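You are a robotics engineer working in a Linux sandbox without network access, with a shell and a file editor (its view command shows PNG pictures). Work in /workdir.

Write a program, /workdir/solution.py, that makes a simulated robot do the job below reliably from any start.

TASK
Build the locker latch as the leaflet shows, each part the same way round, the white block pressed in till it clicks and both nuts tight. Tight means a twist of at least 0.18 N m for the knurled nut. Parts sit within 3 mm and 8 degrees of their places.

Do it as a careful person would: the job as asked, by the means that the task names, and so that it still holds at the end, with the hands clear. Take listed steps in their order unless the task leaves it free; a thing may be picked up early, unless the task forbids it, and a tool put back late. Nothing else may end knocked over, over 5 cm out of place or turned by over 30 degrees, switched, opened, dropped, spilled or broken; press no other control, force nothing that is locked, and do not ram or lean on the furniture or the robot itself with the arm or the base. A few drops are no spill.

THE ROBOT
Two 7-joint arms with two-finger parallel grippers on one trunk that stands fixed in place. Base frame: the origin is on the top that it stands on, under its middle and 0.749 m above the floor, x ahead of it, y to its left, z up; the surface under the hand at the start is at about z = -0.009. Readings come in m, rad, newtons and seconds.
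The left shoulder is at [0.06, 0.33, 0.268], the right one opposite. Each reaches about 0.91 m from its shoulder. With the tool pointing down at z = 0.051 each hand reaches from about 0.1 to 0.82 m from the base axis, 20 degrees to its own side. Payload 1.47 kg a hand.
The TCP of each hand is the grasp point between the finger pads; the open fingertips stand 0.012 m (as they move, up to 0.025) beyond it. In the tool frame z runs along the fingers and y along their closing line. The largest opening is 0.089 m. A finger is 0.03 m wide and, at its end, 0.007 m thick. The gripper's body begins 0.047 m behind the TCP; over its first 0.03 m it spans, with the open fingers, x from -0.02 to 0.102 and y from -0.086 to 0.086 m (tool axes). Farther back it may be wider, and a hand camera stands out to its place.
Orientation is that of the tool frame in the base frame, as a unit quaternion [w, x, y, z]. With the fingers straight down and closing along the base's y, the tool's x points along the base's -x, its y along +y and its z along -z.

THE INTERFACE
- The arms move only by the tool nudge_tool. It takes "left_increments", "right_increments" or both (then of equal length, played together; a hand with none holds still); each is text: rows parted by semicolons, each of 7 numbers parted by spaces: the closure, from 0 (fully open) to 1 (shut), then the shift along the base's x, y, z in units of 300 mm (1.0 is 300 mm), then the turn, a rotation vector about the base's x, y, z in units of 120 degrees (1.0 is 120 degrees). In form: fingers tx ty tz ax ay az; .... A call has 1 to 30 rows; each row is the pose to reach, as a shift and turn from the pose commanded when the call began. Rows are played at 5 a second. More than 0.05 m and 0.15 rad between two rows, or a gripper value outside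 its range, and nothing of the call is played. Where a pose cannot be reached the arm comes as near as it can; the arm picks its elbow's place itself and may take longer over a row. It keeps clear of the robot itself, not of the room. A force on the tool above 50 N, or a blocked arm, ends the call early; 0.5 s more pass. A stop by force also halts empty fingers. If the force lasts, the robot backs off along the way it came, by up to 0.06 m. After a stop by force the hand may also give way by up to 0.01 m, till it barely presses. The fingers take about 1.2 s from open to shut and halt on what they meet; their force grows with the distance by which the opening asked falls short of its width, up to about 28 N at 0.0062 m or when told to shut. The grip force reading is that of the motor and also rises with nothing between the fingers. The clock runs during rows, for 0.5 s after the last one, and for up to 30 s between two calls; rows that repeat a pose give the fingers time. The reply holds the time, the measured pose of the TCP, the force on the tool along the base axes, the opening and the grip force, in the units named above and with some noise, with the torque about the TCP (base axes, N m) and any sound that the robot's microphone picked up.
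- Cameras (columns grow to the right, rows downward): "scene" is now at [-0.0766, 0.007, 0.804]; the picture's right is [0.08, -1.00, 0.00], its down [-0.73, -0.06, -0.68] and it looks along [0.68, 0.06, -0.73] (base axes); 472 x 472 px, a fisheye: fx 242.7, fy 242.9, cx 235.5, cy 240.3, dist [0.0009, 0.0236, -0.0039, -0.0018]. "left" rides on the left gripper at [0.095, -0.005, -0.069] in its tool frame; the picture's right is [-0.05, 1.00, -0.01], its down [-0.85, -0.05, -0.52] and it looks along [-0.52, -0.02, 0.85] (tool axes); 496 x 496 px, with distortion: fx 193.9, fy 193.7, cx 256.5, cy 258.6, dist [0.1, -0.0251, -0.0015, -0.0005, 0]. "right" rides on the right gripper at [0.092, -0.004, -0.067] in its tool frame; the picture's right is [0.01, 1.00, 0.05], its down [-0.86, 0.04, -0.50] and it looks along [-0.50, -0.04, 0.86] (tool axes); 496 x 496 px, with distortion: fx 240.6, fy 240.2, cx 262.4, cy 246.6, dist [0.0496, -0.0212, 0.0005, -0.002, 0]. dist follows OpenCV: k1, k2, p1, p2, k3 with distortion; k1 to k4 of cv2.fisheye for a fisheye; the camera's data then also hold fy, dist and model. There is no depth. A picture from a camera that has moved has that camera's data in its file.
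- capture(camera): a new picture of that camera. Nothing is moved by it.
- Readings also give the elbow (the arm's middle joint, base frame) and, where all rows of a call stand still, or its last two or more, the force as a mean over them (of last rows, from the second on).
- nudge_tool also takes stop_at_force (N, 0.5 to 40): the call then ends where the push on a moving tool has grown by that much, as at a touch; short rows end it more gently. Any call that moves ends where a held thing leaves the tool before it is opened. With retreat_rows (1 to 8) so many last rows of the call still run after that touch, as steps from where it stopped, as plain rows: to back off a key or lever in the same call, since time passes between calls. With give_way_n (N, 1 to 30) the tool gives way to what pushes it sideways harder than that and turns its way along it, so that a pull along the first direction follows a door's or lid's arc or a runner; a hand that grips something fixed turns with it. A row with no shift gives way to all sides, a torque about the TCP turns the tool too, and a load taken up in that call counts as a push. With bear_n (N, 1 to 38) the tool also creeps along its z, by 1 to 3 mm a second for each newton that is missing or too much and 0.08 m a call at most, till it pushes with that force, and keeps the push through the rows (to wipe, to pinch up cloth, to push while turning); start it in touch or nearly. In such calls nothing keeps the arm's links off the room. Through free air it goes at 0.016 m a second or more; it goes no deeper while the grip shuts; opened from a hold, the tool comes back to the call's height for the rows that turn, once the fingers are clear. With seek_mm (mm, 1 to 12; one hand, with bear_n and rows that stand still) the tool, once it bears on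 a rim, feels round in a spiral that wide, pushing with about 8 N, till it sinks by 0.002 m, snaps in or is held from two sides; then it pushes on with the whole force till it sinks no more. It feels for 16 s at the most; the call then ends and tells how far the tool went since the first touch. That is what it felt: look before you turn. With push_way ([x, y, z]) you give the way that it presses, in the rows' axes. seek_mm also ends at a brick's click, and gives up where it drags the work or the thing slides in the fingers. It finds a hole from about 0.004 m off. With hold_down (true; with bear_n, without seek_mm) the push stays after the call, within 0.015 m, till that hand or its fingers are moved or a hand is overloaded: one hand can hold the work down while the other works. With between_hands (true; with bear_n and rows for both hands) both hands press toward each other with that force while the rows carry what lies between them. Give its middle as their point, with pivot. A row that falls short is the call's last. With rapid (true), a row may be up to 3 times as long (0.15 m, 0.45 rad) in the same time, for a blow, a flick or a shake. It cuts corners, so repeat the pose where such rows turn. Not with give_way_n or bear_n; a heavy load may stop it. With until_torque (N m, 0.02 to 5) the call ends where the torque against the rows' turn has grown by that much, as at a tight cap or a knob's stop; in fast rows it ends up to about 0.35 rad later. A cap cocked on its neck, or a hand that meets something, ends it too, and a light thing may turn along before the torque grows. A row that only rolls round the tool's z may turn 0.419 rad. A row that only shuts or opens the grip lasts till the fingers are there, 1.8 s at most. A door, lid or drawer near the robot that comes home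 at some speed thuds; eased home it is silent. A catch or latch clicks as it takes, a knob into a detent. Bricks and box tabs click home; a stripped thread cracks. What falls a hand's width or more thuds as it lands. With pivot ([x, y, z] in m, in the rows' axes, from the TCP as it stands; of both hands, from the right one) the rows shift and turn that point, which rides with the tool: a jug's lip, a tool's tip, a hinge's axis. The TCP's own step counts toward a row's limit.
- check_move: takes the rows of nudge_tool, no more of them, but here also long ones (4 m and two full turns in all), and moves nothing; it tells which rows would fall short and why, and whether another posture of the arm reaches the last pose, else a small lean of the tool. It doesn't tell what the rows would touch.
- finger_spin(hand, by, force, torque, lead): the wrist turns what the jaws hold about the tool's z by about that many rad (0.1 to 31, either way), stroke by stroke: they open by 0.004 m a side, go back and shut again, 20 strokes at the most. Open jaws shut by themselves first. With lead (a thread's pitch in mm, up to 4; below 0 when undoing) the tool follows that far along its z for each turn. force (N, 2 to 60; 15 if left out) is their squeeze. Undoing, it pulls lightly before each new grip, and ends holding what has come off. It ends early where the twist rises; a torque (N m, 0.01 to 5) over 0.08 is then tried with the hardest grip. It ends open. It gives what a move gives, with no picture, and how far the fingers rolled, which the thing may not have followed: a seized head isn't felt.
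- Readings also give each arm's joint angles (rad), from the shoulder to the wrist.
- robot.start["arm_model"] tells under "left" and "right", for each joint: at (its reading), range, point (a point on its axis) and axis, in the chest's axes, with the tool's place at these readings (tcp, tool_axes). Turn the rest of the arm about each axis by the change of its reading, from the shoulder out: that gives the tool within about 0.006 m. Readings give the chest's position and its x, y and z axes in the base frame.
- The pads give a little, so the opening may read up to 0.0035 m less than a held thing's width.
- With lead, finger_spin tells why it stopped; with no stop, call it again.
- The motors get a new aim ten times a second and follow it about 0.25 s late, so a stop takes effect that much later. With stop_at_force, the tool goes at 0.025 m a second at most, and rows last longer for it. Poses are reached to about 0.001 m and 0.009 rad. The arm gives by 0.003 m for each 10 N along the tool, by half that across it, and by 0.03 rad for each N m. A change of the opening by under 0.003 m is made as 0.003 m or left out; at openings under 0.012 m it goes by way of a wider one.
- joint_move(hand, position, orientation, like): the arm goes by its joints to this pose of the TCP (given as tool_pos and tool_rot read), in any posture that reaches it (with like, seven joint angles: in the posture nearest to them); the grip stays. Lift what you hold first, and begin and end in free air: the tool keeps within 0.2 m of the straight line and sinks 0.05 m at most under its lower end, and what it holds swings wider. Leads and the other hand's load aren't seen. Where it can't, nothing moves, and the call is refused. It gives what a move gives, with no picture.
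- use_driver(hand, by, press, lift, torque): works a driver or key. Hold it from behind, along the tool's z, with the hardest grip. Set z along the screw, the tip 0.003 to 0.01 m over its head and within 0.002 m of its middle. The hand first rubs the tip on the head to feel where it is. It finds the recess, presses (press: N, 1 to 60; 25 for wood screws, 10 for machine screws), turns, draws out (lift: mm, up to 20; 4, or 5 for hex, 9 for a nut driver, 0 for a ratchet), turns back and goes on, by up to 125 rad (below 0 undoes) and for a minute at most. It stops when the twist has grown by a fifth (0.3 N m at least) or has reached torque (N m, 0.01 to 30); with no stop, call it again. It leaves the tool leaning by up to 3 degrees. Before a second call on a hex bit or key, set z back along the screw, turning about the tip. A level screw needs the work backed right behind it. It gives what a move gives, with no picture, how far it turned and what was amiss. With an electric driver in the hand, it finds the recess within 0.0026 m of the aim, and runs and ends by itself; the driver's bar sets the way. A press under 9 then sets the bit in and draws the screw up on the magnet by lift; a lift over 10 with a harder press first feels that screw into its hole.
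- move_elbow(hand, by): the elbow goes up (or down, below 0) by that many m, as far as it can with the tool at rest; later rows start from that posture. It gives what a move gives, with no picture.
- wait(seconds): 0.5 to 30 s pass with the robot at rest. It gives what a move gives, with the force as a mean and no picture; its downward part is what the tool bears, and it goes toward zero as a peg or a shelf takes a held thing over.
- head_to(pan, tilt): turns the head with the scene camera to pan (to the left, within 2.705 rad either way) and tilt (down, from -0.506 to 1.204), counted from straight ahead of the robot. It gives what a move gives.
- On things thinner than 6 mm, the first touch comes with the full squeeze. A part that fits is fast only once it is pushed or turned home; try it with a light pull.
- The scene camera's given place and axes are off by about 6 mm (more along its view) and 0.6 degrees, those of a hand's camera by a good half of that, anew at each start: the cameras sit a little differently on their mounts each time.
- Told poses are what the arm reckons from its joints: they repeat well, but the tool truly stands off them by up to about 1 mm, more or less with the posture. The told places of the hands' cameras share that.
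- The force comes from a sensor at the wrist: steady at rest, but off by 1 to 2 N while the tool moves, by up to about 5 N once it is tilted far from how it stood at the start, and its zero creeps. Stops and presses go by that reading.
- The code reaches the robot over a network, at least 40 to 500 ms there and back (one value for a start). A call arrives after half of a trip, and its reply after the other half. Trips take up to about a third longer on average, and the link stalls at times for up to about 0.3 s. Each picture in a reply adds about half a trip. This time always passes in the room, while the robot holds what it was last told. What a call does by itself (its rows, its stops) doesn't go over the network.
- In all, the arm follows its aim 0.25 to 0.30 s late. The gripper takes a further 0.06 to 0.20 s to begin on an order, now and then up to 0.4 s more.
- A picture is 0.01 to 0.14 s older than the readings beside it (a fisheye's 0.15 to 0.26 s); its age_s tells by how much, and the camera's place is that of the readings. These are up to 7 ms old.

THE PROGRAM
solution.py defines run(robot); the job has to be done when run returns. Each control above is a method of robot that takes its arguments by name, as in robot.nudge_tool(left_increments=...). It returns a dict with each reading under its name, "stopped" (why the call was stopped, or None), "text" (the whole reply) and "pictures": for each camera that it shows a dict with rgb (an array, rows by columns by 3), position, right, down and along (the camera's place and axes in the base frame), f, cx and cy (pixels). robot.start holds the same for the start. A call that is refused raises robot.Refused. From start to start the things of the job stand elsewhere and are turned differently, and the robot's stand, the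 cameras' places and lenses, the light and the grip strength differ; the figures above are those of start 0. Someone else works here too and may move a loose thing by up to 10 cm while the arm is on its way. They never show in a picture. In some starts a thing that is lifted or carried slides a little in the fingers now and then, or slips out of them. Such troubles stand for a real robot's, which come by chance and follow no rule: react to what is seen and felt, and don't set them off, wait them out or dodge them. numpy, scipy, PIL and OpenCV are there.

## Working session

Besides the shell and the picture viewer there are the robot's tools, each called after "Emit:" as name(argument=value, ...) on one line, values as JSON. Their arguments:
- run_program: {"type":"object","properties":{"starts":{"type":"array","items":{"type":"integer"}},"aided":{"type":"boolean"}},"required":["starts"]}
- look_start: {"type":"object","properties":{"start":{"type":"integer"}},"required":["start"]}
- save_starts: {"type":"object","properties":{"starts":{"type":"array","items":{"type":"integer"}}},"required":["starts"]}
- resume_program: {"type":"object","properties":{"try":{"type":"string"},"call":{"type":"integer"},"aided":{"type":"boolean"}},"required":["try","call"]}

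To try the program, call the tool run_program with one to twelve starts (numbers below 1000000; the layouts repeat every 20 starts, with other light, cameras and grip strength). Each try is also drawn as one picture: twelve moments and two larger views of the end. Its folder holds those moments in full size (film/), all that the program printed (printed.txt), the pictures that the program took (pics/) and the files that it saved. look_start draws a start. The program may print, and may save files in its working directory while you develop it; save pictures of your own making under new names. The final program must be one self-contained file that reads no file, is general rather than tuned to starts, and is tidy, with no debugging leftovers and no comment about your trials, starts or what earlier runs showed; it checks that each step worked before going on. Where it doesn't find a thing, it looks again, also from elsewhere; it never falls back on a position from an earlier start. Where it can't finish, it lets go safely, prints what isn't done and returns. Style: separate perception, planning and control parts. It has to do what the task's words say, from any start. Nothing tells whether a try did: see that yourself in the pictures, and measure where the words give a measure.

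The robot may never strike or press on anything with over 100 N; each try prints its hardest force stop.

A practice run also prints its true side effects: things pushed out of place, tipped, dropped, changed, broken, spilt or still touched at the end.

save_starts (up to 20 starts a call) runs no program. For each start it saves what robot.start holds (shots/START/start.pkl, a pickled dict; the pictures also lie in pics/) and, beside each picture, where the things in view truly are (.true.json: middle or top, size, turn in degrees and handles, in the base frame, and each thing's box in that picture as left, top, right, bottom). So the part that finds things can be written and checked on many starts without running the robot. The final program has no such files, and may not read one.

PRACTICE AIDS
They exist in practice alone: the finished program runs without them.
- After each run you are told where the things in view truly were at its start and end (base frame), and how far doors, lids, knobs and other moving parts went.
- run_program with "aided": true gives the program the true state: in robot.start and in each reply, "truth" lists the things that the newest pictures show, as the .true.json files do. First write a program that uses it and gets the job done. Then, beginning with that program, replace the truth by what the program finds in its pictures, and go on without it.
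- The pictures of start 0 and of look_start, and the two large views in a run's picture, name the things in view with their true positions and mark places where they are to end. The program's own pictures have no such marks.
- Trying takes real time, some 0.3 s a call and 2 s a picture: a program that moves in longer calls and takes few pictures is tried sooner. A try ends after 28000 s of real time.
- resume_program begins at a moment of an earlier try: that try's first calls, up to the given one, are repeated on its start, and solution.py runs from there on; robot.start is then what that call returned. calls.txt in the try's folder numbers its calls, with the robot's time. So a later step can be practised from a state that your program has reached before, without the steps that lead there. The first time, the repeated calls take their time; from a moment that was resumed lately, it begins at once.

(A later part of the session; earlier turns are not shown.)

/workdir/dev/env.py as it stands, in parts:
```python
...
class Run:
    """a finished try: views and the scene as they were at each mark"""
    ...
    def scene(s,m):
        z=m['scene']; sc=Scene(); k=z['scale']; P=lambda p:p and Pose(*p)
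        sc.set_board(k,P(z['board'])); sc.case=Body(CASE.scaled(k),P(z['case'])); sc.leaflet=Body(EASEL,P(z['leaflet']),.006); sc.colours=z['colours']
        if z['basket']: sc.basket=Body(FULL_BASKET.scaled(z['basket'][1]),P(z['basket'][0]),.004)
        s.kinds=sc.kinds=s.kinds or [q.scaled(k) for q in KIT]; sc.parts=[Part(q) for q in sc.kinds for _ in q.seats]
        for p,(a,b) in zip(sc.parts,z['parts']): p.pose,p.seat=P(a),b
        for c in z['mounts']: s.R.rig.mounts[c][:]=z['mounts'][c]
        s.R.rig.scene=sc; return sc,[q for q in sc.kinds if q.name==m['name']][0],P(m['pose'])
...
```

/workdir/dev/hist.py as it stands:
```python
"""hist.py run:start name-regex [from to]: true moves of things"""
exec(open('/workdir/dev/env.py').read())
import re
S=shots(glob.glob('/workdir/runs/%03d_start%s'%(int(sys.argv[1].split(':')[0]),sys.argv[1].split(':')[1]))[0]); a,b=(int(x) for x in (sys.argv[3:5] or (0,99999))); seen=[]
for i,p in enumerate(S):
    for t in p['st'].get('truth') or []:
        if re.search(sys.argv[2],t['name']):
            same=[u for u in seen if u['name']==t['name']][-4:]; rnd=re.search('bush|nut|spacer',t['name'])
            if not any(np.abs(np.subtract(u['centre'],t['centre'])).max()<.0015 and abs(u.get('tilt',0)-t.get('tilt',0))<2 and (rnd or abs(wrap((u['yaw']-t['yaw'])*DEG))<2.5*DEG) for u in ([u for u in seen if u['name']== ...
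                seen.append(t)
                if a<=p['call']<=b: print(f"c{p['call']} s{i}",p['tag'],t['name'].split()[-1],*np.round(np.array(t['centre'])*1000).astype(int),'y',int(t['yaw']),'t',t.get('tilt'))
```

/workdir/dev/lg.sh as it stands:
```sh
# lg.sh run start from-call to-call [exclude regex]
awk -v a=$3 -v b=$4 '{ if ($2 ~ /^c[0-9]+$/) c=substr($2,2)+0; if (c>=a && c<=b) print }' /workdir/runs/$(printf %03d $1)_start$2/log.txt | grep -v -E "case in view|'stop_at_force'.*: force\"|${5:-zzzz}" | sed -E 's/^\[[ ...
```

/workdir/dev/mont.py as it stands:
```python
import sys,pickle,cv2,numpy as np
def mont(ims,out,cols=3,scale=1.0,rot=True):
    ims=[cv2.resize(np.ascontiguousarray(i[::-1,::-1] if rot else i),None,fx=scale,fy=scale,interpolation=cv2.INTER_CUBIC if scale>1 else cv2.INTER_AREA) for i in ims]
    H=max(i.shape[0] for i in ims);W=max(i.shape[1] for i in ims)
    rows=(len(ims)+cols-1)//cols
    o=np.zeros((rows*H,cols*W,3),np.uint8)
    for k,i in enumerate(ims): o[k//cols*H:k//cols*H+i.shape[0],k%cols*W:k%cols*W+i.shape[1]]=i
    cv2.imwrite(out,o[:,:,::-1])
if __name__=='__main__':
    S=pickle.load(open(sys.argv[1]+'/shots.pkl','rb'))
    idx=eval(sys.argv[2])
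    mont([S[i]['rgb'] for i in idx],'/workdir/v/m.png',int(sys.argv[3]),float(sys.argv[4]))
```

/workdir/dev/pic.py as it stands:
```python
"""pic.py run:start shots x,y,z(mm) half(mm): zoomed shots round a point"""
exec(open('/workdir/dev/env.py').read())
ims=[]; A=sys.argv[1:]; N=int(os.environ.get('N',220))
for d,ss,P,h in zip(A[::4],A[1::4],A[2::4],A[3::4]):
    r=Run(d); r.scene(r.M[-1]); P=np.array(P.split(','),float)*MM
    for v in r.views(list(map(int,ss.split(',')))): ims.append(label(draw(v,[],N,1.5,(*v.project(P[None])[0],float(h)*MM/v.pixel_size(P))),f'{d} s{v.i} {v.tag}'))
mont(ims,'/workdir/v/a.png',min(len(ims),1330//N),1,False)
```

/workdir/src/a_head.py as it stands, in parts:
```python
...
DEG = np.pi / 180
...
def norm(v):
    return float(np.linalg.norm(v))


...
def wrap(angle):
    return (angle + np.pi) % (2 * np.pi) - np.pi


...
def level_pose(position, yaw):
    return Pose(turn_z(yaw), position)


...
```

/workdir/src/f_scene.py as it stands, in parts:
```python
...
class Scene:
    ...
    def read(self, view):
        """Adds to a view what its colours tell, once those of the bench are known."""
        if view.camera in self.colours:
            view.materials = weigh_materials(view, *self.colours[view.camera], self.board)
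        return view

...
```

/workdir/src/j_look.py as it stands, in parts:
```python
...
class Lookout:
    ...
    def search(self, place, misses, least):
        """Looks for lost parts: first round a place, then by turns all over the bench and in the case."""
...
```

```bash
cd /workdir; export OMP_NUM_THREADS=1 OPENBLAS_NUM_THREADS=1; cat > dev/t_end.py <<'E'
"""t_end.py RUN: last true places against the seats"""
exec(open('/workdir/dev/env.py').read())
for d in sorted(glob.glob('/workdir/runs/%03d_*'%int(sys.argv[1]))):
    r=Run(d); sc,_,_=r.scene(r.M[-1]); T=[t for p in r.S[::-1] for t in p['st'].get('truth') or []]
    c=next(t for t in T if t['name']=='latch case'); C=level_pose(np.r_[c['centre'][:2],c['centre'][2]-c['size'][2]/2],c['yaw']*DEG); out=[]
    for k in sc.kinds:
        for s in k.seats:
            want=C(s+k.shape.middle); t=next((t for t in T if t['name']==k.name and (len(k.seats)==1 or norm(want-t['centre'])<.02)),None)
            if not t: out.append(k.name+' MISSING'); continue
            e=(t['centre']-want)@C.rot*1000; dy=0 if k.turns>2 else wrap((t['yaw']-c['yaw'])*DEG*k.turns)/k.turns/DEG; tilt=t['tilt'] if k.name!='spacer' else min(t['tilt'],180-t['tilt'])
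            if norm(e)>1.6 or abs(dy)>3 or tilt>2: out.append('%s %s y%.0f t%d'%(k.name.split()[-1],e.round(1),dy,tilt))
    print(d[14:],'; '.join(out),flush=True); del r
E
python3 dev/t_end.py 29; W=150 bash dev/lg.sh 29 459 600 1030 'swing|joint_move| bear | case ' | head -90
```

```text
029_start442 spacer [ 0.1 -1.6 -0.4] y0 t0
029_start445 
029_start446 claw [-0.1  0.2 -0.1] y4 t0
029_start450 
029_start453 
029_start455 ejector [-1.5  0.9 -0.4] y0 t0
029_start458 
029_start459 pawl [ 0.2 -0.1  0.4] y-5 t0; claw [0.5 0.1 0.4] y4 t2
029_start465 spacer [-0.1  1.5  0.9] y0 t0
c612 s137 latch pawl [517.52 185.43 19.88] 1.463 0.3695
c621 s140 inspect latch pawl [512.85 184.19 13.16] 1.447 0.3721
c621 s140 transfer latch pawl seat left 1.147 28.23 17.23 [22.8 0. 27.3] [-0. -0. -1.] [0. 0. -1.]
c631 s141 hover 1.463 [0.86 -0.45 0. -0. 0. -2.72]
c633 s141 at grip [-0.34 -0.42 0.26 6.41 -1.32 -0.97] [0.3 0.3 -0.1]
c634 s141 closed 17.3 17.23 [0.5 0.3 0.1]
c635 s142 load [-0. 0.1 0.17 -0.9 8.91 -6.25] 0.8201 218.4 17.3
c639 s143 load [-0.1 -0.21 -0.45 2.17 5.98 3.02] 0.8742 218.3 17.3
c642 s143 lower [-0.11 0.11 7.53 -2.81 -2.54 -1.54] [-0.1 0. -0.2]
c651 s145 check latch pawl 1.466 0.3609 0.8976 [-0.27 0.13 2.27 -86.35 -10.83 -4. ]
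c655 s145 touch [0.75 -0.58 3.04 0. 0. 0.61] [0. -0.3 0.5]
c669 s145 rock [332.3 101.1 51.2] [-2.1 1.9 26.3]
c675 s145 pressed [1.85 -1.58 1.04 -4.64 -4.3 5.07] [-3.1 3.3 39.3] [-5.14 3.5 -18.02]
c687 s147 check latch pawl 1.445 0.3436 0.8503 [0.15 0.07 0.09 -2.49 -0.83 1.28]
c696 s150 inspect latch claw [223.73 4.08 13.26] 1.519 0.1811
c696 s150 transfer latch claw seat left 1.156 34.04 23.04 [-21.44 0. 26.05] [0. -0. -1.] [-0. 0. -1.]
c701 s151 hover 1.464 [0.01 0.19 -0.01 0. 0. -1.1 ]
c703 s151 at grip [0.16 -0.27 0.37 -1.38 1.53 3.66] [0.1 -0.3 0.4]
c704 s151 closed 23.2 23.04 [0.3 -0.3 0.4]
c705 s152 load [-0.27 0.1 0.04 -0.56 5.14 -2.4 ] 0.8816 270.4 23.2
c710 s153 load [-0.17 -0.26 -0.92 -0.26 -5.42 -8.09] 0.8899 277.4 23.2
c713 s153 lower [0.74 -0. 11.9 -2.28 1.75 3.69] [-0.6 -0.1 1.2]
c714 s153 > nudge_tool {'bear_n': 10, 'seek_mm': 5, 'push_way': array([0, 0, -1])} {'the left tool went since the first touch': [-0.0035, 0.0, -0.0018
c717 s153 sought [-2.16 -0.62 10.38 -24.92 -24.32 14.96] [7.7 -4.4 1.9]
c729 s155 check latch claw 0.7618 0.7592 0.4174 [-0.65 -0.25 10.59 5.69 -43.8 -35.73]
c733 s155 touch [1.61 -0.36 11.54 5.58 0.92 1.14] [-0.3 0.2 0.6]
c748 s155 rock [314.6 139.1 60. ] [-1. 1.8 27.1]
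c753 s155 pressed [5.21 -0.96 9.54 11.84 -10.95 1.14] [-2.6 4.4 40.9] [-6.66 3.87 -17.52]
c754 s155 > nudge_tool {} {'stopped': 'stopped in row 2 (left hand): the held thing left the tool; the commanded pose is now the measured one', 'stopp
c765 s155 rock [317.5 139.1 59.9] [-0.7 3.9 26. ]
c771 s155 pressed [7.51 -0.86 9.54 16.96 -7.24 1.14] [-3.3 3.3 40.5] [-5.28 4.03 -15.96]
c772 s155 > nudge_tool {} {'stopped': 'stopped in row 2 (left hand): the held thing left the tool; the commanded pose is now the measured one', 'stopp
c784 s155 rock [320.2 138.8 59.3] [-3.2 1.9 28.6]
c789 s155 pressed [9.71 -1.36 9.04 16.97 -7.24 -1.65] [-5.2 2.8 40.8] [-7.03 3.46 -15.74]
c790 s155 > nudge_tool {} {'stopped': 'stopped in row 2 (left hand): the held thing left the tool; the commanded pose is now the measured one', 'stopp
c801 s157 check latch claw 0.6343 0.6115 0.4017 [-0.71 -1.77 7.55 -98.01 38.73 10.12]
c805 s157 touch [0.11 0.44 10.94 -1.17 -1.63 1.14] [0.3 0.1 0.7]
c817 s157 rock [316.2 141.8 59.5] [1.4 3.9 25.4]
c824 s157 pressed [7.01 2.24 9.14 4.17 -7.91 3.93] [-1.4 5.2 40.8] [-5.79 4.5 -17.38]
c825 s157 > nudge_tool {} {'stopped': 'stopped in row 2 (left hand): the held thing left the tool; the commanded pose is now the measured one', 'stopp
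c837 s157 rock [319.9 142. 59.4] [-2.7 2.9 28. ]
c842 s157 pressed [9.51 1.94 9.14 3.71 -5.12 1.14] [-4.7 3.4 40.6] [-6.33 3.85 -16. ]
c843 s157 > nudge_tool {} {'stopped': 'stopped in row 2 (left hand): the held thing left the tool; the commanded pose is now the measured one', 'stopp
c853 s157 rock [320.3 141. 57.9] [-5.6 0.7 25. ]
c861 s157 pressed [7.41 0.34 5.64 6.75 2.55 -3.28] [-7.1 3.7 40.3] [-4.14 4.28 -14.22]
c862 s157 > nudge_tool {} {'stopped': 'stopped in row 2 (left hand): the held thing left the tool; the commanded pose is now the measured one', 'stopp
c873 s159 check latch claw 0.7135 0.6861 0.417 [-0.45 -0.58 8.65 64.78 -114.11 -20. ]
c877 s159 touch [0.51 -0.16 11.74 -1.17 -1.63 1.14] [-0.1 0.3 0.1]
c888 s159 > nudge_tool {} {'stopped': 'stopped in row 1 (left hand): the held thing left the tool; the commanded pose is now the measured one', 'stopp
c899 s159 rock [313.6 139.7 56.6] [-5.7 2.3 27. ]
c904 s159 pressed [2.91 -0.46 6.04 -0.24 -7.21 -6.07] [-5.4 4.9 39.6] [-7.19 4.5 -14.76]
c909 s159 > nudge_tool {} {'stopped': 'stopped in row 2 (left hand): the held thing left the tool; the commanded pose is now the measured one', 'stopp
c921 s159 > nudge_tool {} {'stopped': 'stopped in row 3 (left hand): the held thing left the tool; the commanded pose is now the measured one', 'stopp
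c921 s159 rock [313.9 136.3 55.7] [-0.5 0.4 2.5]
c935 s159 pressed [4.01 -4.36 4.84 17.49 24.4 -4.44] [-4. 3.9 40.2] [-6.45 4.84 -14.32]
c946 s159 rock [315.4 135.3 54.3] [-5.7 1.3 24.1]
c953 s159 pressed [3.91 -5.16 3.34 23.76 29.72 -6.07] [-6.4 3.8 40.1] [-5.74 4.23 -13.92]
c966 s161 check latch claw 1.515 1.308 0.8954 [-0.3 -0.08 6.24 79.88 -140.52 102.39]
c970 s161 touch [0.11 -0.16 8.44 2.79 0.46 3.93] [-0.1 0.3 0.7]
c985 s161 rock [313.7 139.7 52.2] [-1.3 0.6 22.1]
c992 s161 pressed [3.91 0.04 1.24 -11.4 -9.05 -3.28] [-4.5 3.5 40.6] [-7.74 5.19 -15.9 ]
c993 s161 > nudge_tool {} {'stopped': 'stopped in row 2 (left hand): the held thing left the tool; the commanded pose is now the measured one', 'stopp
c1004 s163 check latch claw 1.454 1.293 0.8857 [-0.21 -0.33 1.11 18.45 -11.86 69.12]
c1014 s166 inspect spacer [144.63 -37.86 6.91] 1.583 0.8839
c1014 s166 transfer spacer seat left 0.8834 24.55 13.55 [-0. 0. 32.05] [-0. -0. -1.] [0. 0. -1.]
c1019 s167 hover 1.677 [0.37 0.17 -0. 0. -0. 1.08]
c1021 s167 at grip [-0.43 -0.3 0.2 0.13 0.26 1.91] [0.2 -0.4 -0.5]
c1022 s167 closed 13.2 13.55 [0.2 -0.4 -0.3]
c1023 s168 load [-0.01 -0.19 0.01 -0.97 1.92 -0.03] 0.981 95.58 13.2
c1027 s169 load [-0.19 -0.18 0.15 -0.52 -5.1 -0.05] 0.8761 93.11 13.2
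```

```bash
cd /workdir; export OMP_NUM_THREADS=1 OPENBLAS_NUM_THREADS=1; python3 dev/hist.py 29:459 'claw|pawl|case|bush' 480 1100; N=220 python3 dev/pic.py 29:459 144,145,146,152,153,154,155,156,157,158,159,160 315,135,22 45
```

```text
c523 s116 above bush 330 102 54 y -89 t 0
c533 s117 close bush 330 103 21 y -88 t 0
c562 s124 above bush 311 141 54 y 75 t 0
c572 s125 close bush 310 141 21 y 76 t 0
c639 s142 above pawl 324 95 47 y -102 t 0
c648 s143 close pawl 324 96 22 y -102 t 5
c684 s145 close pawl 325 95 20 y -101 t 0
c710 s152 above claw 311 146 47 y -102 t 0
c726 s153 close claw 309 145 30 y -85 t 3
c726 s153 close pawl 324 95 20 y -104 t 0
c798 s155 close bush 332 102 21 y -93 t 0
c798 s155 close bush 311 139 21 y 93 t 0
c870 s157 close claw 310 144 28 y -85 t 11
c963 s159 close bush 313 139 21 y 85 t 0
c963 s159 close claw 313 144 25 y -95 t 10
c963 s159 close pawl 326 94 20 y -106 t 0
c963 s159 close case 332 99 27 y -101 t 0
c1001 s161 close claw 313 143 20 y -97 t 2
```

View /workdir/v/a.png

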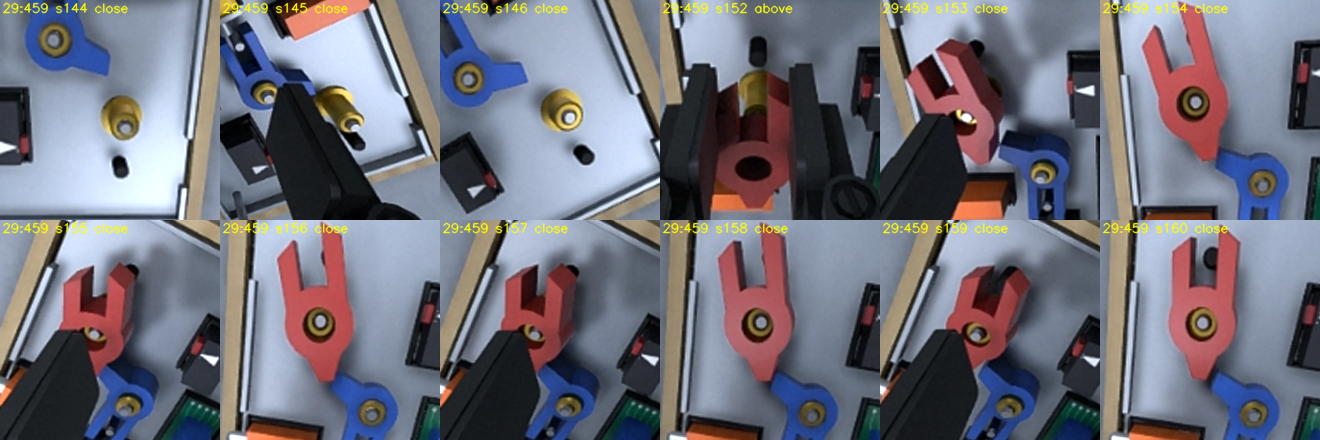

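```bash
cd /workdir; python3 - <<'E'
import re,glob,collections
n=collections.Counter()
for f in sorted(glob.glob('/workdir/runs/02[02347-9]_*/log.txt')):
    if 'start309' in f: continue
    L=[re.sub(r' +',' ',l).replace('[ ','[') for l in open(f)]; name=None
    for i,a in enumerate(L):
        if ' transfer ' in a: name=re.search(r'transfer (.*?) (seat|free)',a).group(1)
        if ' lower [' in a: n[name]+=1; low=a
        if ' sought [' in a:
            chk=next((l for l in L[i:] if ' check ' in l or ' lower ' in l),'')
            print(f[14:26],a.split()[1],name.split()[-1],'|',' '.join(low.split()[5:8]),re.findall(r'\[[^\[]*\]',low)[-1],'|',' '.join(a.split()[5:]),'|',' '.join(chk.split()[4:])[:90].replace(name,''))
print(n)
E
grep 'c714 ' runs/029_start459/log.txt | cut -c1-520
```

```text
022_start315 c486 pawl | [0.77 0.22 14.65 [0. -0.2 1. ] | [0.09 -1.4 10.75 25.58 -2.77 18.57] [3. 1.1 1.3] | check  1.209 0.3748 0.7788 [0.14 -0.47 9.36 48.98 -9.95 19.61]
022_start315 c573 claw | [-0. 0.47 12.5 [0. -0.3 1.4] | [-1.85 0.66 9.29 -8.29 -0.03 57.93] [1.7 -1.7 1.5] | check  1.507 1.409 0.8688 [-1.17 0.51 9.76 -23.91 6.77 54.51]
023_start320 c177 circuit | [0.02 -0.37 1.28 [0.2 0.1 0.5] | [-0.79 0.63 0.94 -42.72 -3.98 -1.68] [6.4 -10.1 -0.6] | check  1.582 0.7294 0.851 [-0.32 0.17 0.39 -32.3 -11.61 6.85]
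023_start320 c317 ejector | [-0.21 0.27 1.73 [0.1 0.5 0.7] | [0.29 -1.12 1.59 10.79 2.61 4.04] [-5.2 4.3 2.3] | check  1.361 1.153 0.8166 [0.57 -0.63 0.15 5.25 15.9 2.99]
023_start320 c404 bush | [-0.22 -0.26 8.05 [-0.1 -0.9 -0.2] | [-0.28 0.06 -0.29 1.84 7.7 -3.56] [-0.2 -0.7 0.5] | check  1.349 0.7082 0.7905 [0.2 0.22 0.64 7.71 -8.24 -22.87]
023_start320 c484 pawl | [0.36 -0.85 12.17 [-0.2 0.1 1. ] | [-0.81 0.76 9.22 11.24 -11.21 -3.82] [0.9 -2.9 1.2] | check  1.484 0.3317 0.9089 [-0.21 1.02 9.04 24.03 10.36 -0.36]
023_start320 c605 claw | [-0.06 -0.19 11.28 [0.1 0. -0.2] | [-1.26 -0.33 7.65 -82.4 -1.4 0.23] [0. -0.4 1.2] | check  1.585 1.39 0.9378 [-0.48 -0.46 6.82 -31.55 21.22 7.83]
023_start321 c355 ejector | [-0.15 -0.34 1.24 [-0.1 0.4 0.6] | [-1.6 0.65 1.03 -22.09 10.71 2.74] [3.7 -0.3 1.1] | check  1.263 1.186 0.793 [-0.6 0.28 0.36 34.96 20.46 1.48]
023_start321 c513 pawl | [-0.46 0.25 12.47 [-0.2 0.1 0.7] | [-0.2 -0.11 8.91 -3.79 -0.55 -46.92] [-1.2 -2.8 2.1] | check  1.468 0.4826 0.8441 [-0.81 0.58 9.16 11.19 -4.66 -44.96]
023_start323 c343 solenoid | [0.17 -0.49 1.55 [0.2 0.4 1.3] | [-0.56 0.47 -0.64 -19.5 -21.39 19.53] [0.4 -2.4 2.8] | check  1.446 1.177 0.6532 [-0.43 0.3 0.68 -43.93 -2.77 5.04]
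023_start323 c424 bush | [0.31 -1.12 14.77 [-0.1 -3.2 1.8] | [0.66 -2.17 1.64 29.83 0.63 3.78] [-0.3 -0.3 1.1] | check  1.256 0.4963 0.7709 [0.07 -0.25 0.43 -11.43 -3.6 11.49]
023_start323 c466 pawl | [0.42 0.21 12.64 [0. 0.2 -0.2] | [0.18 2.23 7.72 -3.85 -5.35 -48.46] [6.7 0.5 0. ] | check  1.055 0.3304 0.5461 [-0.4 -1.07 12.47 -95.56 3.3 -79.23]
023_start324 c162 circuit | [-0.92 -0.62 1.58 [-0.6 0. 0.7] | [-2.3 0.22 0.59 -13.5 -12.58 19.35] [0.4 -0.9 0.3] | check  1.626 0.9145 0.8106 [-0.55 0.54 0.27 -2.62 -1.17 2.77]
023_start324 c443 pawl | [0.11 -0.11 12.15 [0.1 0.4 2. ] | [-0.84 -1.12 9.67 13.81 -5.17 35.45] [7.3 6.5 1.5] | check  1.428 0.4292 0.886 [-0.95 -0.16 9.64 -5.08 -3.97 -101.29]
023_start325 c397 solenoid | [0.02 -0.62 2.26 [0.1 0. 0.2] | [-0.83 -0.5 1.17 -20.95 -7.37 -0.82] [-2.7 -8.9 2. ] | check  1.502 1.488 0.8 [-0.09 0.49 0.29 -9.1 -53.16 4.24]
023_start325 c535 pawl | [0.43 -0.13 9.52 [-0.1 0.5 1.1] | [0.17 -0.56 9.23 46. -41.99 15.96] [-0.4 0.2 0.2] | check  1.523 0.3847 0.9071 [0.26 0.06 8.02 39.16 -31.59 20.7 ]
023_start326 c337 solenoid | [-0.01 -0.03 1.62 [-0.1 0.3 1.1] | [-1.09 0.6 1.52 -16.33 -8.49 -15.31] [2.4 -3.3 2.4] | check  1.487 1.38 0.7493 [-0.77 0.41 0.05 -15.86 -6.14 -3.8 ]
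023_start326 c535 claw | [0.25 0.23 12.69 [-0.3 -0.5 -0.1] | [1.03 0.68 11.25 -27.14 8.84 7.3 ] [-0.6 -0.8 0.5] | check  1.532 1.443 0.9002 [0.62 0.26 11.43 -24.51 11.42 12.34]
023_start327 c174 circuit | [-0.09 -0.2 1.39 [0. -0.8 0.7] | [-0.16 0.28 0.23 -20.77 -28.05 -4.3 ] [1.8 -0.1 2.3] | check  1.651 0.8443 0.7273 [-0.51 0.46 0.28 0.37 -0.97 3.1 ]
023_start327 c372 solenoid | [0.75 0.05 2.03 [-0.4 0.1 1.1] | [0.35 -0.71 2.44 16.14 1.08 24.61] [-0.1 0.5 1.3] | check  1.522 1.359 0.7397 [-0.48 -0.44 0.01 -17.99 129.2 6.03]
023_start327 c624 claw | [-0.39 0.29 12.16 [-0.4 -0.5 1. ] | [-0.92 1.08 9.46 -6.76 0.42 61.63] [-1.5 -2.2 0.5] | check  1.521 1.308 0.8742 [0.01 0.82 9.64 -26.85 -13.95 20.07]
023_start332 c185 circuit | [0.35 0.79 1.41 [-0.4 0.2 0.4] | [-0.96 0.75 1.73 -1.1 -15.72 9.11] [8.9 -3.7 0.9] | check  1.557 0.8988 0.7604 [-0.65 0.51 0.35 -2.52 -4.98 5.7 ]
023_start332 c520 pawl | [-0.04 0.17 12.38 [0.2 -0.2 0.6] | [1.52 1.29 9.61 55.65 -3.04 -29.6 ] [-0.3 -0.8 1. ] | check  1.437 0.584 0.8435 [0.35 0.17 9.83 98.89 9.09 -37.1 ]
023_start332 c617 claw | [0.32 0.25 9.34 [-0.6 0.1 1.7] | [-1.43 -0.09 8.7 -39.07 -16.18 -28.42] [1.2 0.2 0.8] | check  1.493 1.326 0.877 [-0.24 0.4 8.52 -60.38 -20.64 -25.98]
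023_start333 c367 solenoid | [0.13 -0.71 1.76 [-0.2 0.2 1.1] | [-1.07 0.06 1.62 -17.59 -0.26 5.57] [2.3 0.9 1.9] | check  1.394 1.144 0.6292 [-0.55 -0.14 -0.22 2.08 -29.29 -0.61]
023_start333 c569 claw | [0.77 -0.54 14.87 [-0.2 -0.6 0.6] | [0.12 0.55 10.55 -34.8 10.8 0.45] [0.3 -0.8 0.8] | check  1.583 1.391 0.9167 [0.34 0.37 10.09 -58.05 14.45 -4.2 ]
024_start402 c347 solenoid | [0.25 -0.29 1.52 [-0.3 -0.3 0.8] | [-0.29 -1. 1.53 -11.68 -25.98 2.56] [0.8 2.4 2. ] | check  1.49 1.186 0.6585 [-0.69 0.08 0.2 3.38 -0.21 -9.06]
024_start402 c462 pawl | [0.34 -0.48 11.76 [-0.1 0.8 2. ] | [0.26 2.32 6.78 1.79 11.63 -49.51] [3.9 -5.3 0.7] | check  1.375 0.4962 0.8465 [-0.09 0.53 7.34 -10.02 -3.99 -20.78]
024_start402 c561 claw | [0.03 -0.2 13.36 [0.7 0.2 2. ] | [-1.07 -0.3 11.55 -11.2 -11.21 -27.26] [1. 0.3 0.7] | check  1.517 1.44 0.9019 [-0.2 -0.46 11.94 -14.84 -2.24 -25.37]
024_start408 c779 pawl | [0.11 -0.48 12.03 [-0.2 -0.3 1.3] | [1.02 1.37 9.74 -6.67 -0.53 -35.69] [-1.5 -1.7 3.1] | check  1.475 0.402 0.8613 [0.11 1.02 10.18 -1.84 -6.35 -41.01]
024_start409 c397 solenoid | [0.58 0.07 2.51 [0.2 -0.4 0.8] | [-1.19 1.08 2.22 -21.92 -34.84 -15.09] [8. -5.5 1.3] | check  1.39 1.092 0.6463 [-0.42 0.31 -0.17 -2.53 30.78 -13.28]
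024_start409 c438 bush | [0.1 0.03 8.67 [0.4 0.1 0. ] | [-0.16 0.24 -0.38 3.19 4.04 1.73] [-0.1 -0.3 0.9] | check  1.34 0.5666 0.7973 [0.2 0.06 0.42 6.84 -17.59 -0.98]
024_start409 c481 bush | [0.21 0.39 21.39 [-0.1 -0.4 0.5] | [1.6 0.03 -0.06 6.55 9.65 14.64] [-6.7 1.3 1.8] | check  1.345 0.4683 0.7926 [0.41 0.31 0.85 17.23 3.85 -12.5 ]
024_start409 c526 pawl | [0.42 -0.37 13.13 [-0.1 0.3 1.4] | [0.09 1.93 8.69 0.32 1.11 -63.54] [-0.4 0. 0.9] | check  1.49 0.4108 0.8804 [-0.15 1.15 9.08 5.06 4.34 -58.32]
024_start410 c362 solenoid | [0.07 -0.52 2.29 [-0.3 0.3 1.9] | [-1.75 0.57 3.81 7.07 -27.74 9.41] [3.6 -3.5 6.9] | lower [0.16 0.03 2.02 1.93 3.3 0.41] [-0.6 0.1 1.1]
024_start410 c375 solenoid | [0.16 0.03 2.02 [-0.6 0.1 1.1] | [0.01 1.18 2.45 4.04 -25.1 -10.73] [5. -7.4 1.3] | check  1.487 1.236 0.7277 [-0.58 -0.18 0.61 -31.44 55.46 -2.71]
024_start410 c509 pawl | [0.05 0.09 12.95 [-0.2 -0.4 1. ] | [-1.19 -0.92 10.76 6.91 -2.5 -71.61] [2. 3.2 0.6] | check  1.459 0.4701 0.8405 [-1.34 -0.2 10.65 22.23 -26.14 -72.32]
024_start410 c731 claw | [0.15 -0.01 11.68 [0.2 -0.1 0.5] | [0.6 -2.05 9.42 -2.7 4.61 -55.91] [0.6 1.5 3.8] | check  1.576 1.367 0.9347 [0.72 -0.86 9.5 -0.23 8.21 -59.27]
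024_start411 c571 pawl | [-0.25 -0.17 14.04 [0.3 0.2 1.3] | [0.26 1.21 10.74 3.16 3.12 -51.54] [-2.4 -0.2 1.7] | check  1.503 0.6051 0.8578 [-0.06 0.74 10.67 2.59 0.9 -44.51]
024_start411 c661 claw | [0.59 -0.18 13.13 [0.2 -0.2 0.1] | [-1.08 -1.67 9.91 -10.83 -11.31 -41.04] [-0.1 -0.1 1. ] | check  1.525 1.449 0.8644 [-0.14 -0.41 10.18 -14.87 -6.3 -41.31]
024_start414 c199 circuit | [-0. -0.46 1.25 [-0.3 0. 0.3] | [0.39 -0.01 0.49 -16.24 -29.96 -8.26] [1.3 -2.3 1.6] | check  1.661 0.7594 0.8023 [-0.57 0.29 0.52 5.61 -6.73 -0.02]
024_start414 c560 pawl | [0.45 0.24 14.15 [0.5 -0.3 1.1] | [-0.88 -1.73 9.48 34.18 -2.03 -1.85] [1.7 3. 0.9] | check  1.51 0.5278 0.823 [-0.56 -0.99 9.29 56.58 -1.69 -34.19]
024_start414 c658 claw | [0.33 -0.42 8.92 [-0.2 1.1 3. ] | [-0.35 -1.26 8.27 -32.49 -23.23 -20.25] [-0.6 0.4 1.1] | check  1.546 1.451 0.8928 [0.3 -0.75 8.39 -35.83 -25.33 -20.15]
024_start414 c828 cover | [1.21 1.27 13.53 [0.2 -0.2 0.9] | [-1.49 -0.84 0.53 7.74 -1.31 -3.44] [0.3 -0.5 1.8] | check  1.032 0.5218 0.64 [0.63 1.87 1.82 4.43 -28.63 1.18]
024_start416 c176 circuit | [-0.07 0.04 1.21 [-0.3 -0.3 0.1] | [-1.2 -1.18 0.55 -19.41 -27.34 -11.39] [7.3 1.5 -0.3] | check  1.239 0.4977 0.7359 [-0.07 -0.26 0.33 -16.52 -16.25 4.42]
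024_start416 c514 bush | [0.27 -0.12 1.22 [0.3 -0.8 0. ] | [0.78 -0.81 0.83 21.59 0.01 -4.2 ] [0.1 -0.2 0.3] | check  1.156 0.3622 0.7271 [-0.8 0.27 -0.54 -74.02 -105.12 26.48]
024_start416 c561 pawl | [0.17 -0.52 13.41 [0.1 -0.2 0.9] | [-0.97 0.37 8.24 -6.33 11.24 -40.84] [0.8 -3.7 1.2] | check  1.543 0.5194 0.9008 [-0.48 0.03 9.37 54.76 12.48 -39.66]
024_start416 c640 claw | [0.25 0.2 13.5 [0.2 -0.6 1.6] | [-1.95 0.35 11.08 -27.89 -4.57 -13.68] [0.4 -0.7 1.2] | check  1.554 1.373 0.8877 [-0.89 0.11 11.3 -30.98 -1.1 -17.48]
024_start417 c178 circuit | [-0.15 -0.23 1.32 [0. -0.1 0.7] | [0.47 0.17 0.93 -36.13 25.28 -4.06] [-3.8 -2.2 1.6] | check  1.522 0.634 0.7705 [0.36 0.22 0.26 -21.43 13.47 2.92]
024_start417 c538 pawl | [0.27 0.07 12.94 [-0.7 0. 0.6] | [0.82 0.37 10.26 8.03 0.81 -14.23] [-0.5 -1.1 0.5] | check  1.605 0.4852 0.8731 [0.55 0.59 11.03 15.48 6. -10.85]
024_start417 c616 claw | [-0.4 -0.12 13.14 [0. 0.3 0.9] | [0.46 1.13 10.17 -79.77 -0.78 25.55] [-0.5 -0.3 1.4] | check  1.556 1.438 0.9135 [0.43 1.15 10.57 -81.79 10.32 28.45]
024_start419 c167 circuit | [0.34 0.13 1.63 [0.7 0.7 0.5] | [-0.22 1.27 0.72 1.72 -31.07 -15.26] [0.1 -11.4 1.5] | check  1.583 0.883 0.8295 [-0.33 0.7 0.47 -2.97 -0.37 -1.22]
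024_start419 c377 bush | [0.28 0.21 5.44 [0. -0.2 0. ] | [1.21 -0.24 -0.72 5.09 10.24 20.56] [-6.6 3.4 2.8] | check  1.427 0.6682 0.8737 [-0.24 0.25 0.79 8.02 -9.2 -16.67]
024_start419 c421 bush | [0.27 0.23 4.91 [0.5 0.9 -1.3] | [0.33 -0.46 -0.62 8.43 8.08 -8.87] [-3.2 6.2 0.7] | check  1.432 0.5422 0.8319 [-0.13 0.04 0.54 15.27 -4.6 -6.29]
024_start419 c462 pawl | [-0.16 -0.01 12.17 [-0.2 -0.2 0.9] | [-0.92 0.92 8.97 8.15 -4.85 -23.61] [0.8 2.8 0.5] | check  1.527 0.532 0.8735 [-0.3 0.25 9.13 18.62 -5.72 -24.23]
024_start419 c551 claw | [0.87 0.78 12.22 [0. -0.2 1.5] | [-1.35 0.74 7.64 -6.95 -6.37 34.07] [2.5 -3.1 3.7] | check  1.561 1.33 0.9127 [-0.7 0.53 7.62 -7.09 -13.75 32.4 ]
027_start418 c325 ejector | [0.34 -0.19 2.02 [-0.1 0.2 0.6] | [-0.1 0.39 1.43 -11.85 -36.89 -3.55] [-0.5 0.2 2. ] | check  1.252 1.127 0.8571 [0.31 0.35 0.34 13.67 6.24 -1.55]
027_start418 c406 bush | [0.12 0.7 22.66 [0.2 0.1 0.5] | [-0.49 -1.85 0.84 -7.2 -7.01 3.33] [0.2 0. 1.2] | check  1.276 0.5244 0.7685 [0.1 -0.28 0.2 4.75 -3.7 13.16]
027_start418 c444 bush | [0.26 0.03 23.28 [0.3 0.4 0. ] | [-0.6 -0.77 1.58 -1.92 2.29 -1.55] [-0.2 0.3 0.8] | check  1.148 0.6531 0.7932 [0.39 -0.26 -0.17 87.66 38.16 5.89]
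027_start418 c484 pawl | [0.52 -0.27 10.6 [-0.2 0. 1. ] | [-1.05 -1.19 9.19 39.09 -36.33 -17.65] [0.5 -0.1 0.7] | check  1.455 0.4561 0.9047 [-1.26 -0.39 8.13 40.32 -24.99 -13.72]
027_start418 c576 claw | [0.62 -0.43 11.93 [-0.4 0. 1.3] | [-0.58 -0.75 9.27 -64.82 -2.01 12.73] [0.2 0.9 1. ] | check  1.53 1.442 0.9317 [-0.37 -0.28 9.18 -61.58 -9.44 12.4 ]
027_start420 c380 ejector | [0.26 0.55 2.95 [0.4 -0.1 0.3] | [-0.64 1.91 1.34 -21.75 -42.83 -20.28] [7.8 -8.7 -0.3] | check  1.436 1.322 0.8064 [-0.38 0.69 0.25 29.57 10.73 2.38]
027_start420 c466 bush | [0.23 0.28 8.56 [0.6 0.8 -0.3] | [0.49 -0.09 -0.38 -1.44 8.98 1.6 ] [-0.2 -0.1 1.1] | check  1.24 0.4633 0.7174 [0.24 -0.11 0.11 1.08 -9.93 8.33]
027_start420 c656 claw | [0.39 -0.74 11.33 [-0.4 -0.1 0.5] | [-1.56 -0.77 7.45 -78.39 -15.13 61.41] [1.3 -2.2 2.6] | check  1.583 1.39 0.9101 [-0.68 0.49 8.14 -114.48 -0.96 51.03]
027_start421 c457 solenoid | [0.38 -0.29 2.43 [-0.6 0. 1.2] | [-0.74 -1.59 2.51 12.29 -8.27 11.23] [0.1 0.2 0.8] | lower [-0.46 -0.51 2.48 -0.71 1.42 1.47] [0.3 -0.8 1.1]
027_start421 c467 solenoid | [-0.46 -0.51 2.48 [0.3 -0.8 1.1] | [-0.43 0.24 1.97 16.62 -15.34 -1.13] [-1.5 -8.6 2.1] | check  1.445 1.396 0.7376 [-0.23 0.71 0.98 31.66 2.15 4.39]
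027_start421 c587 pawl | [0.23 -0.32 11.7 [-0.5 0.1 0.6] | [-0.73 0.37 8.26 -8.73 -24.5 -42.68] [1.9 -4.5 1.8] | check  1.477 0.5354 0.8451 [-0.39 0.32 8.66 -10.34 -20.9 -35.62]
027_start421 c672 claw | [-0.14 -0.48 11.18 [0.7 0.1 0.5] | [-1.51 0.49 5.4 -23.33 11.13 -20.41] [2.8 -1.1 1. ] | check  1.316 1.23 0.905 [-0.84 0.16 5.27 -27.32 26.59 27.07]
027_start421 c886 nut | [0.24 0.18 8.99 [0.1 -0.1 0.6] | [-2.34 1.31 5.28 -4.36 -2.3 -2.53] [0. -0.9 1. ] | check  0.7771 0 0.7787 [-0.14 0.34 1.37 3.51 -11.77 8.64]
027_start423 c313 circuit | [-0.06 0.53 1.3 [-0.3 -0.3 0.8] | [0.42 0.03 0.67 6.99 -0.78 12. ] [0. 2.5 3. ] | check  1.381 0.8106 0.7684 [-0.31 0.22 0.48 3.02 -7.61 3.1 ]
027_start423 c649 pawl | [0.26 -0.49 12.12 [-0.6 0.3 1.3] | [-0.74 0.89 9.56 -0.88 -1.34 -15.75] [-0.8 -2.9 2.2] | check  1.226 0.3715 0.7905 [-0.54 0.5 9.83 -0.85 -15.31 -13.21]
027_start423 c732 claw | [0.77 -0.86 11.53 [0. 0.1 0.8] | [-1.87 -0.58 8.6 -59.13 3.18 36.84] [3.6 -2.6 2.1] | check  1.375 1.174 0.8501 [-0.71 1.09 8.64 -50.75 -1.32 33.12]
027_start423 c863 spacer | [0.23 -0.49 1.3 [0.1 -0.1 0.6] | [-0.9 0.54 1.1 -4.86 -3.34 -6.84] [0.3 -0.3 0.7] | check  1.105 0 0.7583 [-0.68 0.46 -0.21 -8.81 2.22 -12.37]
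027_start425 c576 pawl | [-0.04 0.06 14.16 [-0.3 0.2 0.5] | [-1.94 -0.63 11.48 5.8 -22.6 22.01] [0.7 1. 1.3] | check  1.492 0.2964 0.9075 [-0.82 0.24 11.14 0.26 -18.29 31.95]
027_start425 c662 claw | [0.88 -0.28 11.43 [-0.3 0.2 0.8] | [-1.55 -0.29 7.82 -78.67 -18.13 -32.55] [6.1 2. 0.1] | check  1.598 1.489 0.9368 [-0.3 -0.32 7.67 -93.6 -2.41 -26.41]
027_start427 c364 solenoid | [0.32 0.15 1.82 [0.4 -0.4 0.8] | [0.06 -0.98 2.14 12.52 3.68 24.48] [0.1 -0.2 1.8] | check  1.521 1.305 0.7296 [-0.42 -0.54 -0.23 -10.63 78.12 0.23]
027_start427 c593 claw | [0.51 0.31 12.29 [-0.1 0.4 -0.4] | [-0.2 1.1 9.86 -1.64 -0.28 26.4 ] [-0.4 -0.3 0.7] | check  1.282 1.203 0.9064 [-0.16 0.85 10.36 -28.59 19.12 17.54]
027_start428 c418 solenoid | [0.69 -0.49 1.43 [-0.2 -0.4 1.4] | [0.98 -1.75 1.84 7.25 4.29 20.06] [-0.5 0.4 1.5] | check  1.506 1.432 0.7771 [0.68 -0.18 0.55 26.19 -54.95 7.82]
027_start428 c528 pawl | [0.38 0.46 14.27 [-0.3 -0.1 1. ] | [0.1 -0.77 10.06 73.99 -19.33 -1.77] [0.5 0. 0.8] | check  1.455 0.3772 0.8887 [-0.27 -0.44 8.98 78.2 -4.02 5.59]
027_start428 c672 claw | [-0.27 0.21 14.24 [0.3 -0.2 1.1] | [-0.56 0.44 10.63 -15.92 -3.49 34.96] [0.4 2.6 0.3] | check  1.541 1.419 0.9241 [-0.71 0.14 10.16 -30.51 2.94 38.56]
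027_start428 c763 spacer | [0.39 0.16 1.31 [0.3 0. 0.3] | [0.25 0.11 0.54 -11.25 -27.11 -2.04] [0.4 0.2 0.5] | check  1.213 0 0.8115 [-0.95 0.31 0.37 8.22 18.59 9.22]
027_start435 c472 pawl | [0.03 0.01 9.2 [-0.9 -1.2 3.1] | [-0.5 -0.4 7.5 9.76 -0.35 -65.17] [2. 1.6 2.2] | check  1.154 0.08992 0.8568 [-0.59 -0.25 7.48 7.18 19.8 -45.97]
027_start435 c567 claw | [0.2 0.63 12.02 [0.1 -0.2 0.7] | [-0.68 -1.54 5.57 -4.37 -8.09 29.1 ] [0.2 0.3 1.1] | check  1.492 1.392 0.8916 [-0.5 -0.78 5.89 -11.79 8.88 27.77]
027_start437 c537 pawl | [0.2 -0.33 9.6 [-0.1 -0.3 1.3] | [-1.32 0.47 8.94 11.22 -26.78 -40.75] [4.3 -1.7 2.1] | check  1.605 0.5193 0.8891 [-0.54 -0.01 8.71 28.8 -21.94 -52.06]
027_start437 c626 claw | [0.53 -0.79 11.93 [-0.2 0.1 0.9] | [-0.32 -0.62 9.1 -14.37 -0.74 -17.78] [2.6 0.2 0.8] | check  1.583 1.473 0.9346 [0.11 -0.01 8.9 -21.39 13. -13.61]
029_start442 c162 circuit | [-0.3 -0.02 1.89 [-0.5 -0.3 0.8] | [-0.86 0.35 0.7 -4.84 -2.19 0.18] [0. -0.3 0.4] | check  1.565 0.9046 0.7454 [-0.38 0.63 0.26 -5.6 -6.04 1.6 ]
029_start442 c501 pawl | [0.21 -0.09 12. [-0.4 0.5 1.9] | [-0.91 0.22 8.81 6.95 -7.46 -38.92] [2.8 -3.9 3.2] | check  1.368 0.4661 0.8158 [-0.42 0.36 7.93 29.33 -12.62 -17.1 ]
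029_start442 c594 claw | [0.12 -0.49 11.08 [-0.1 0.4 1.2] | [0.31 1.75 9.18 -52.83 -4.48 24.44] [1.2 0.7 -0.1] | check  1.373 1.287 0.8472 [-0.07 0.66 9.19 -24.73 43.28 25.26]
029_start442 c741 spacer | [0.02 -0.16 35.02 [-0.4 0.4 0.1] | [-1.98 0.42 0.01 7.38 -9.31 -12.1 ] [-0.1 0.1 0.1] | check  1.227 0 0.7108 [-0.66 0.52 -0.06 3.4 -8.6 4.1 ]
029_start445 c481 solenoid | [0.18 -0.18 1.2 [0.1 0. 0.5] | [-1.19 -1.16 1.31 6.69 -18.55 -5.54] [6.8 -2.7 1.9] | check  1.297 1.071 0.5482 [0.13 -0.16 0.09 -4.49 -29.86 3.3 ]
029_start445 c526 bush | [-0.04 -0.05 1.97 [0.1 0. 0.5] | [-1.19 0.9 1.76 0.35 -3.69 -7.55] [0.5 -0.1 0.9] | check  1.27 0.5792 0.8299 [0.28 0.84 -0.18 -60. 70.39 -0.04]
029_start445 c737 pawl | [-0.29 0.4 11.95 [-0.1 -0.3 1.2] | [1.56 -2. 9.85 49.03 -24.58 -30.4 ] [-3.8 4.2 0. ] | check  1.414 0.4945 0.7662 [0.49 -1.19 9.35 51.46 -23.29 -19.1 ]
029_start446 c465 pawl | [0.27 -0.11 11.95 [-0.2 0.1 1.4] | [-1.3 -0.77 8.27 18.26 -7.15 2.63] [1. -1.2 2.9] | check  1.512 0.4106 0.8968 [-0.75 0.01 7.86 14.9 -1.97 -32.27]
029_start446 c541 claw | [0.27 -0.37 13.47 [0. 0.3 0.5] | [1.09 1.79 11.06 -24.13 3.23 -1.11] [0. 0.1 0.6] | check  1.553 1.456 0.9277 [0.58 0.59 11.31 -22.83 6.15 -1.66]
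029_start450 c471 pawl | [-0.36 0.59 11.31 [0.8 -0.7 1.5] | [-0.58 -1.4 8.01 30.6 -16.26 -22.76] [3. 3.3 2.8] | check  1.468 0.5167 0.8228 [-0.81 -0.64 7.95 29.49 -13.17 -27.97]
029_start450 c591 claw | [0.38 -0.8 13.35 [-0.5 -0.4 1.5] | [-2.07 -0.22 10.32 -10.03 3.68 38.43] [2.1 1.7 2. ] | check  1.44 1.245 0.8026 [-0.68 0.61 10.97 -32.14 -5.21 44.61]
029_start450 c747 spacer | [-0.66 -0.21 4.08 [-0.7 -0.3 -0.4] | [-1.64 -1.25 -0.9 4.22 2.81 6.77] [0.1 0.2 0.7] | check  1.019 0 0.5884 [-0.38 0.01 -0.31 -2.37 -1.26 13.66]
029_start453 c200 circuit | [0.43 0.12 1.57 [-0.1 0.4 0.6] | [-0.71 0.5 1.51 -16.62 -1.67 -5.34] [2.5 -1.3 0.6] | check  1.523 0.9908 0.8375 [-0.42 0.76 0.4 0.48 -3.44 2.05]
029_start453 c477 pawl | [0.34 -0.47 13.2 [-0.3 0.1 0.8] | [0.99 1.47 9.77 9.86 -48.04 5.49] [-0.5 -0.5 0.8] | check  1.564 0.4859 0.8879 [0.36 0.33 10.56 33.75 -73.91 21.72]
029_start453 c577 claw | [0.33 -0.11 14.16 [-0.3 0.1 1.6] | [-0.74 -1.2 11.47 -5.2 -3.52 0.38] [0.1 0.8 0.8] | check  1.591 1.395 0.9323 [-0.06 -0.87 12.05 -19.26 -6.6 -3.53]
029_start455 c491 pawl | [0.65 0.39 15.55 [-0.1 -0.4 1.4] | [0.76 -2.07 11.18 44.6 2.66 17.2 ] [2.4 1.4 1.5] | check  1.471 0.4653 0.845 [-0.12 -0.64 9.57 61.97 5.76 -17.16]
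029_start455 c577 claw | [-0.23 0.32 14.22 [0.2 -0.2 1.5] | [-0.5 0.45 11.29 -1.43 -1.91 -18.48] [0.3 0. 1.4] | check  1.558 1.447 0.9094 [-0.15 0.33 11.77 -23.1 5.66 -34.65]
029_start455 c709 spacer | [-0.07 -0.46 33.81 [0.2 -0.1 -0.2] | [-0.33 0.76 -2.09 0.48 -2.02 6.25] [0. -0.3 0.7] | check  1.168 0 0.6231 [-0.52 0.87 -1.11 22.32 19.38 -10.93]
029_start458 c443 ejector | [-0.45 -0.21 2.46 [-1. -0.4 0.2] | [-2.14 -0.63 2.59 2.37 -16.78 -0.24] [0.4 -0.1 1.1] | lower [0.05 -0.23 3.14 -5.19 -1. 2.02] [0.2 -0.1 -0.2]
029_start458 c449 ejector | [0.05 -0.23 3.14 [0.2 -0.1 -0.2] | [-0.1 1.23 2.57 -9.83 -50.85 0.1 ] [0.2 -0.5 0.2] | lower [-0.42 -0.09 0.56 3.03 0.37 -0.36] [-0.4 0.4 0.8]
029_start458 c497 solenoid | [-0.13 0.22 1.81 [-0.2 -0.3 1.1] | [0.73 -0.28 1.82 5.65 -3.84 -27.75] [1. 2.4 1.4] | check  1.447 1.167 0.6463 [0.21 -0. 0.17 -1.96 -41.32 -13.14]
029_start458 c669 pawl | [0.28 -0.27 11.8 [0.1 -0.2 1. ] | [-0.45 1.43 10.04 -7.87 -2.88 -66.29] [0.5 -2.9 1.1] | check  1.398 0.3116 0.9146 [-0.52 1.39 9.84 1.05 -0.04 -56.39]
029_start458 c757 claw | [0.43 0.72 12.38 [-0.3 -0.5 1.6] | [-1.3 0.51 10.79 4.15 -4.01 -27.79] [0.9 2.2 2.1] | check  1.399 1.186 0.8727 [-0.57 -0.29 10.7 -30.6 -17.48 -31.95]
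029_start459 c390 solenoid | [0.08 -0.4 1.39 [-0.8 -0.1 1. ] | [-0.58 0.71 1.32 -20.79 -17.79 -3.21] [0. -2.9 0.3] | check  1.405 1.185 0.6894 [0.14 0.15 0.56 -53.06 -53.5 3.04]
029_start459 c527 bush | [0.44 -0.79 13.74 [0.9 0.1 0.5] | [0.01 -0.15 -0.08 7.37 2.12 4.65] [0.9 0.2 0.8] | check  1.303 0.6198 0.7725 [-0.32 0.26 0.02 -12.47 -3.19 -7.24]
029_start459 c717 claw | [0.74 -0. 11.9 [-0.6 -0.1 1.2] | [-2.16 -0.62 10.38 -24.92 -24.32 14.96] [7.7 -4.4 1.9] | check  0.7618 0.7592 0.4174 [-0.65 -0.25 10.59 5.69 -43.8 -35.73]
029_start465 c382 ejector | [0.49 -0.07 1.44 [0.2 0.1 0.7] | [-0.98 1.29 0.99 -12.93 -26.34 3.38] [0.2 -0.3 0.5] | check  1.299 1.146 0.8573 [-0.52 0.42 0.22 -22.59 18.77 0.3 ]
029_start465 c581 pawl | [0.32 -0.71 13.62 [0. 0. 0.5] | [1.29 1.08 10.87 23.72 1.98 -39.01] [-0.3 -0.3 0.8] | check  1.344 0.2808 0.8815 [0.24 0.9 10.82 15.06 6.2 -24.95]
029_start465 c670 claw | [0.03 -0.51 12.88 [-0.3 0. -0.3] | [-1.5 0.79 8.89 -92.18 -14.09 24.58] [-0.4 -0.1 1.1] | check  1.532 1.437 0.9144 [-0.82 1.03 9.14 -113.43 -5.96 18.29]
Counter({'brass bush': 74, 'spacer': 73, 'knurled nut': 70, 'door ejector': 39, 'solenoid': 39, 'door sensor': 37, 'relay circuit': 37, 'terminal block': 37, 'latch pawl': 37, 'latch claw': 37, 'latch cover': 36})
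[1236 c714 s153 r1830]    > nudge_tool {'bear_n': 10, 'seek_mm': 5, 'push_way': array([ 0,  0, -1])} {'the left tool went since the first touch': [-0.0035, 0.0, -0.0018]}
```

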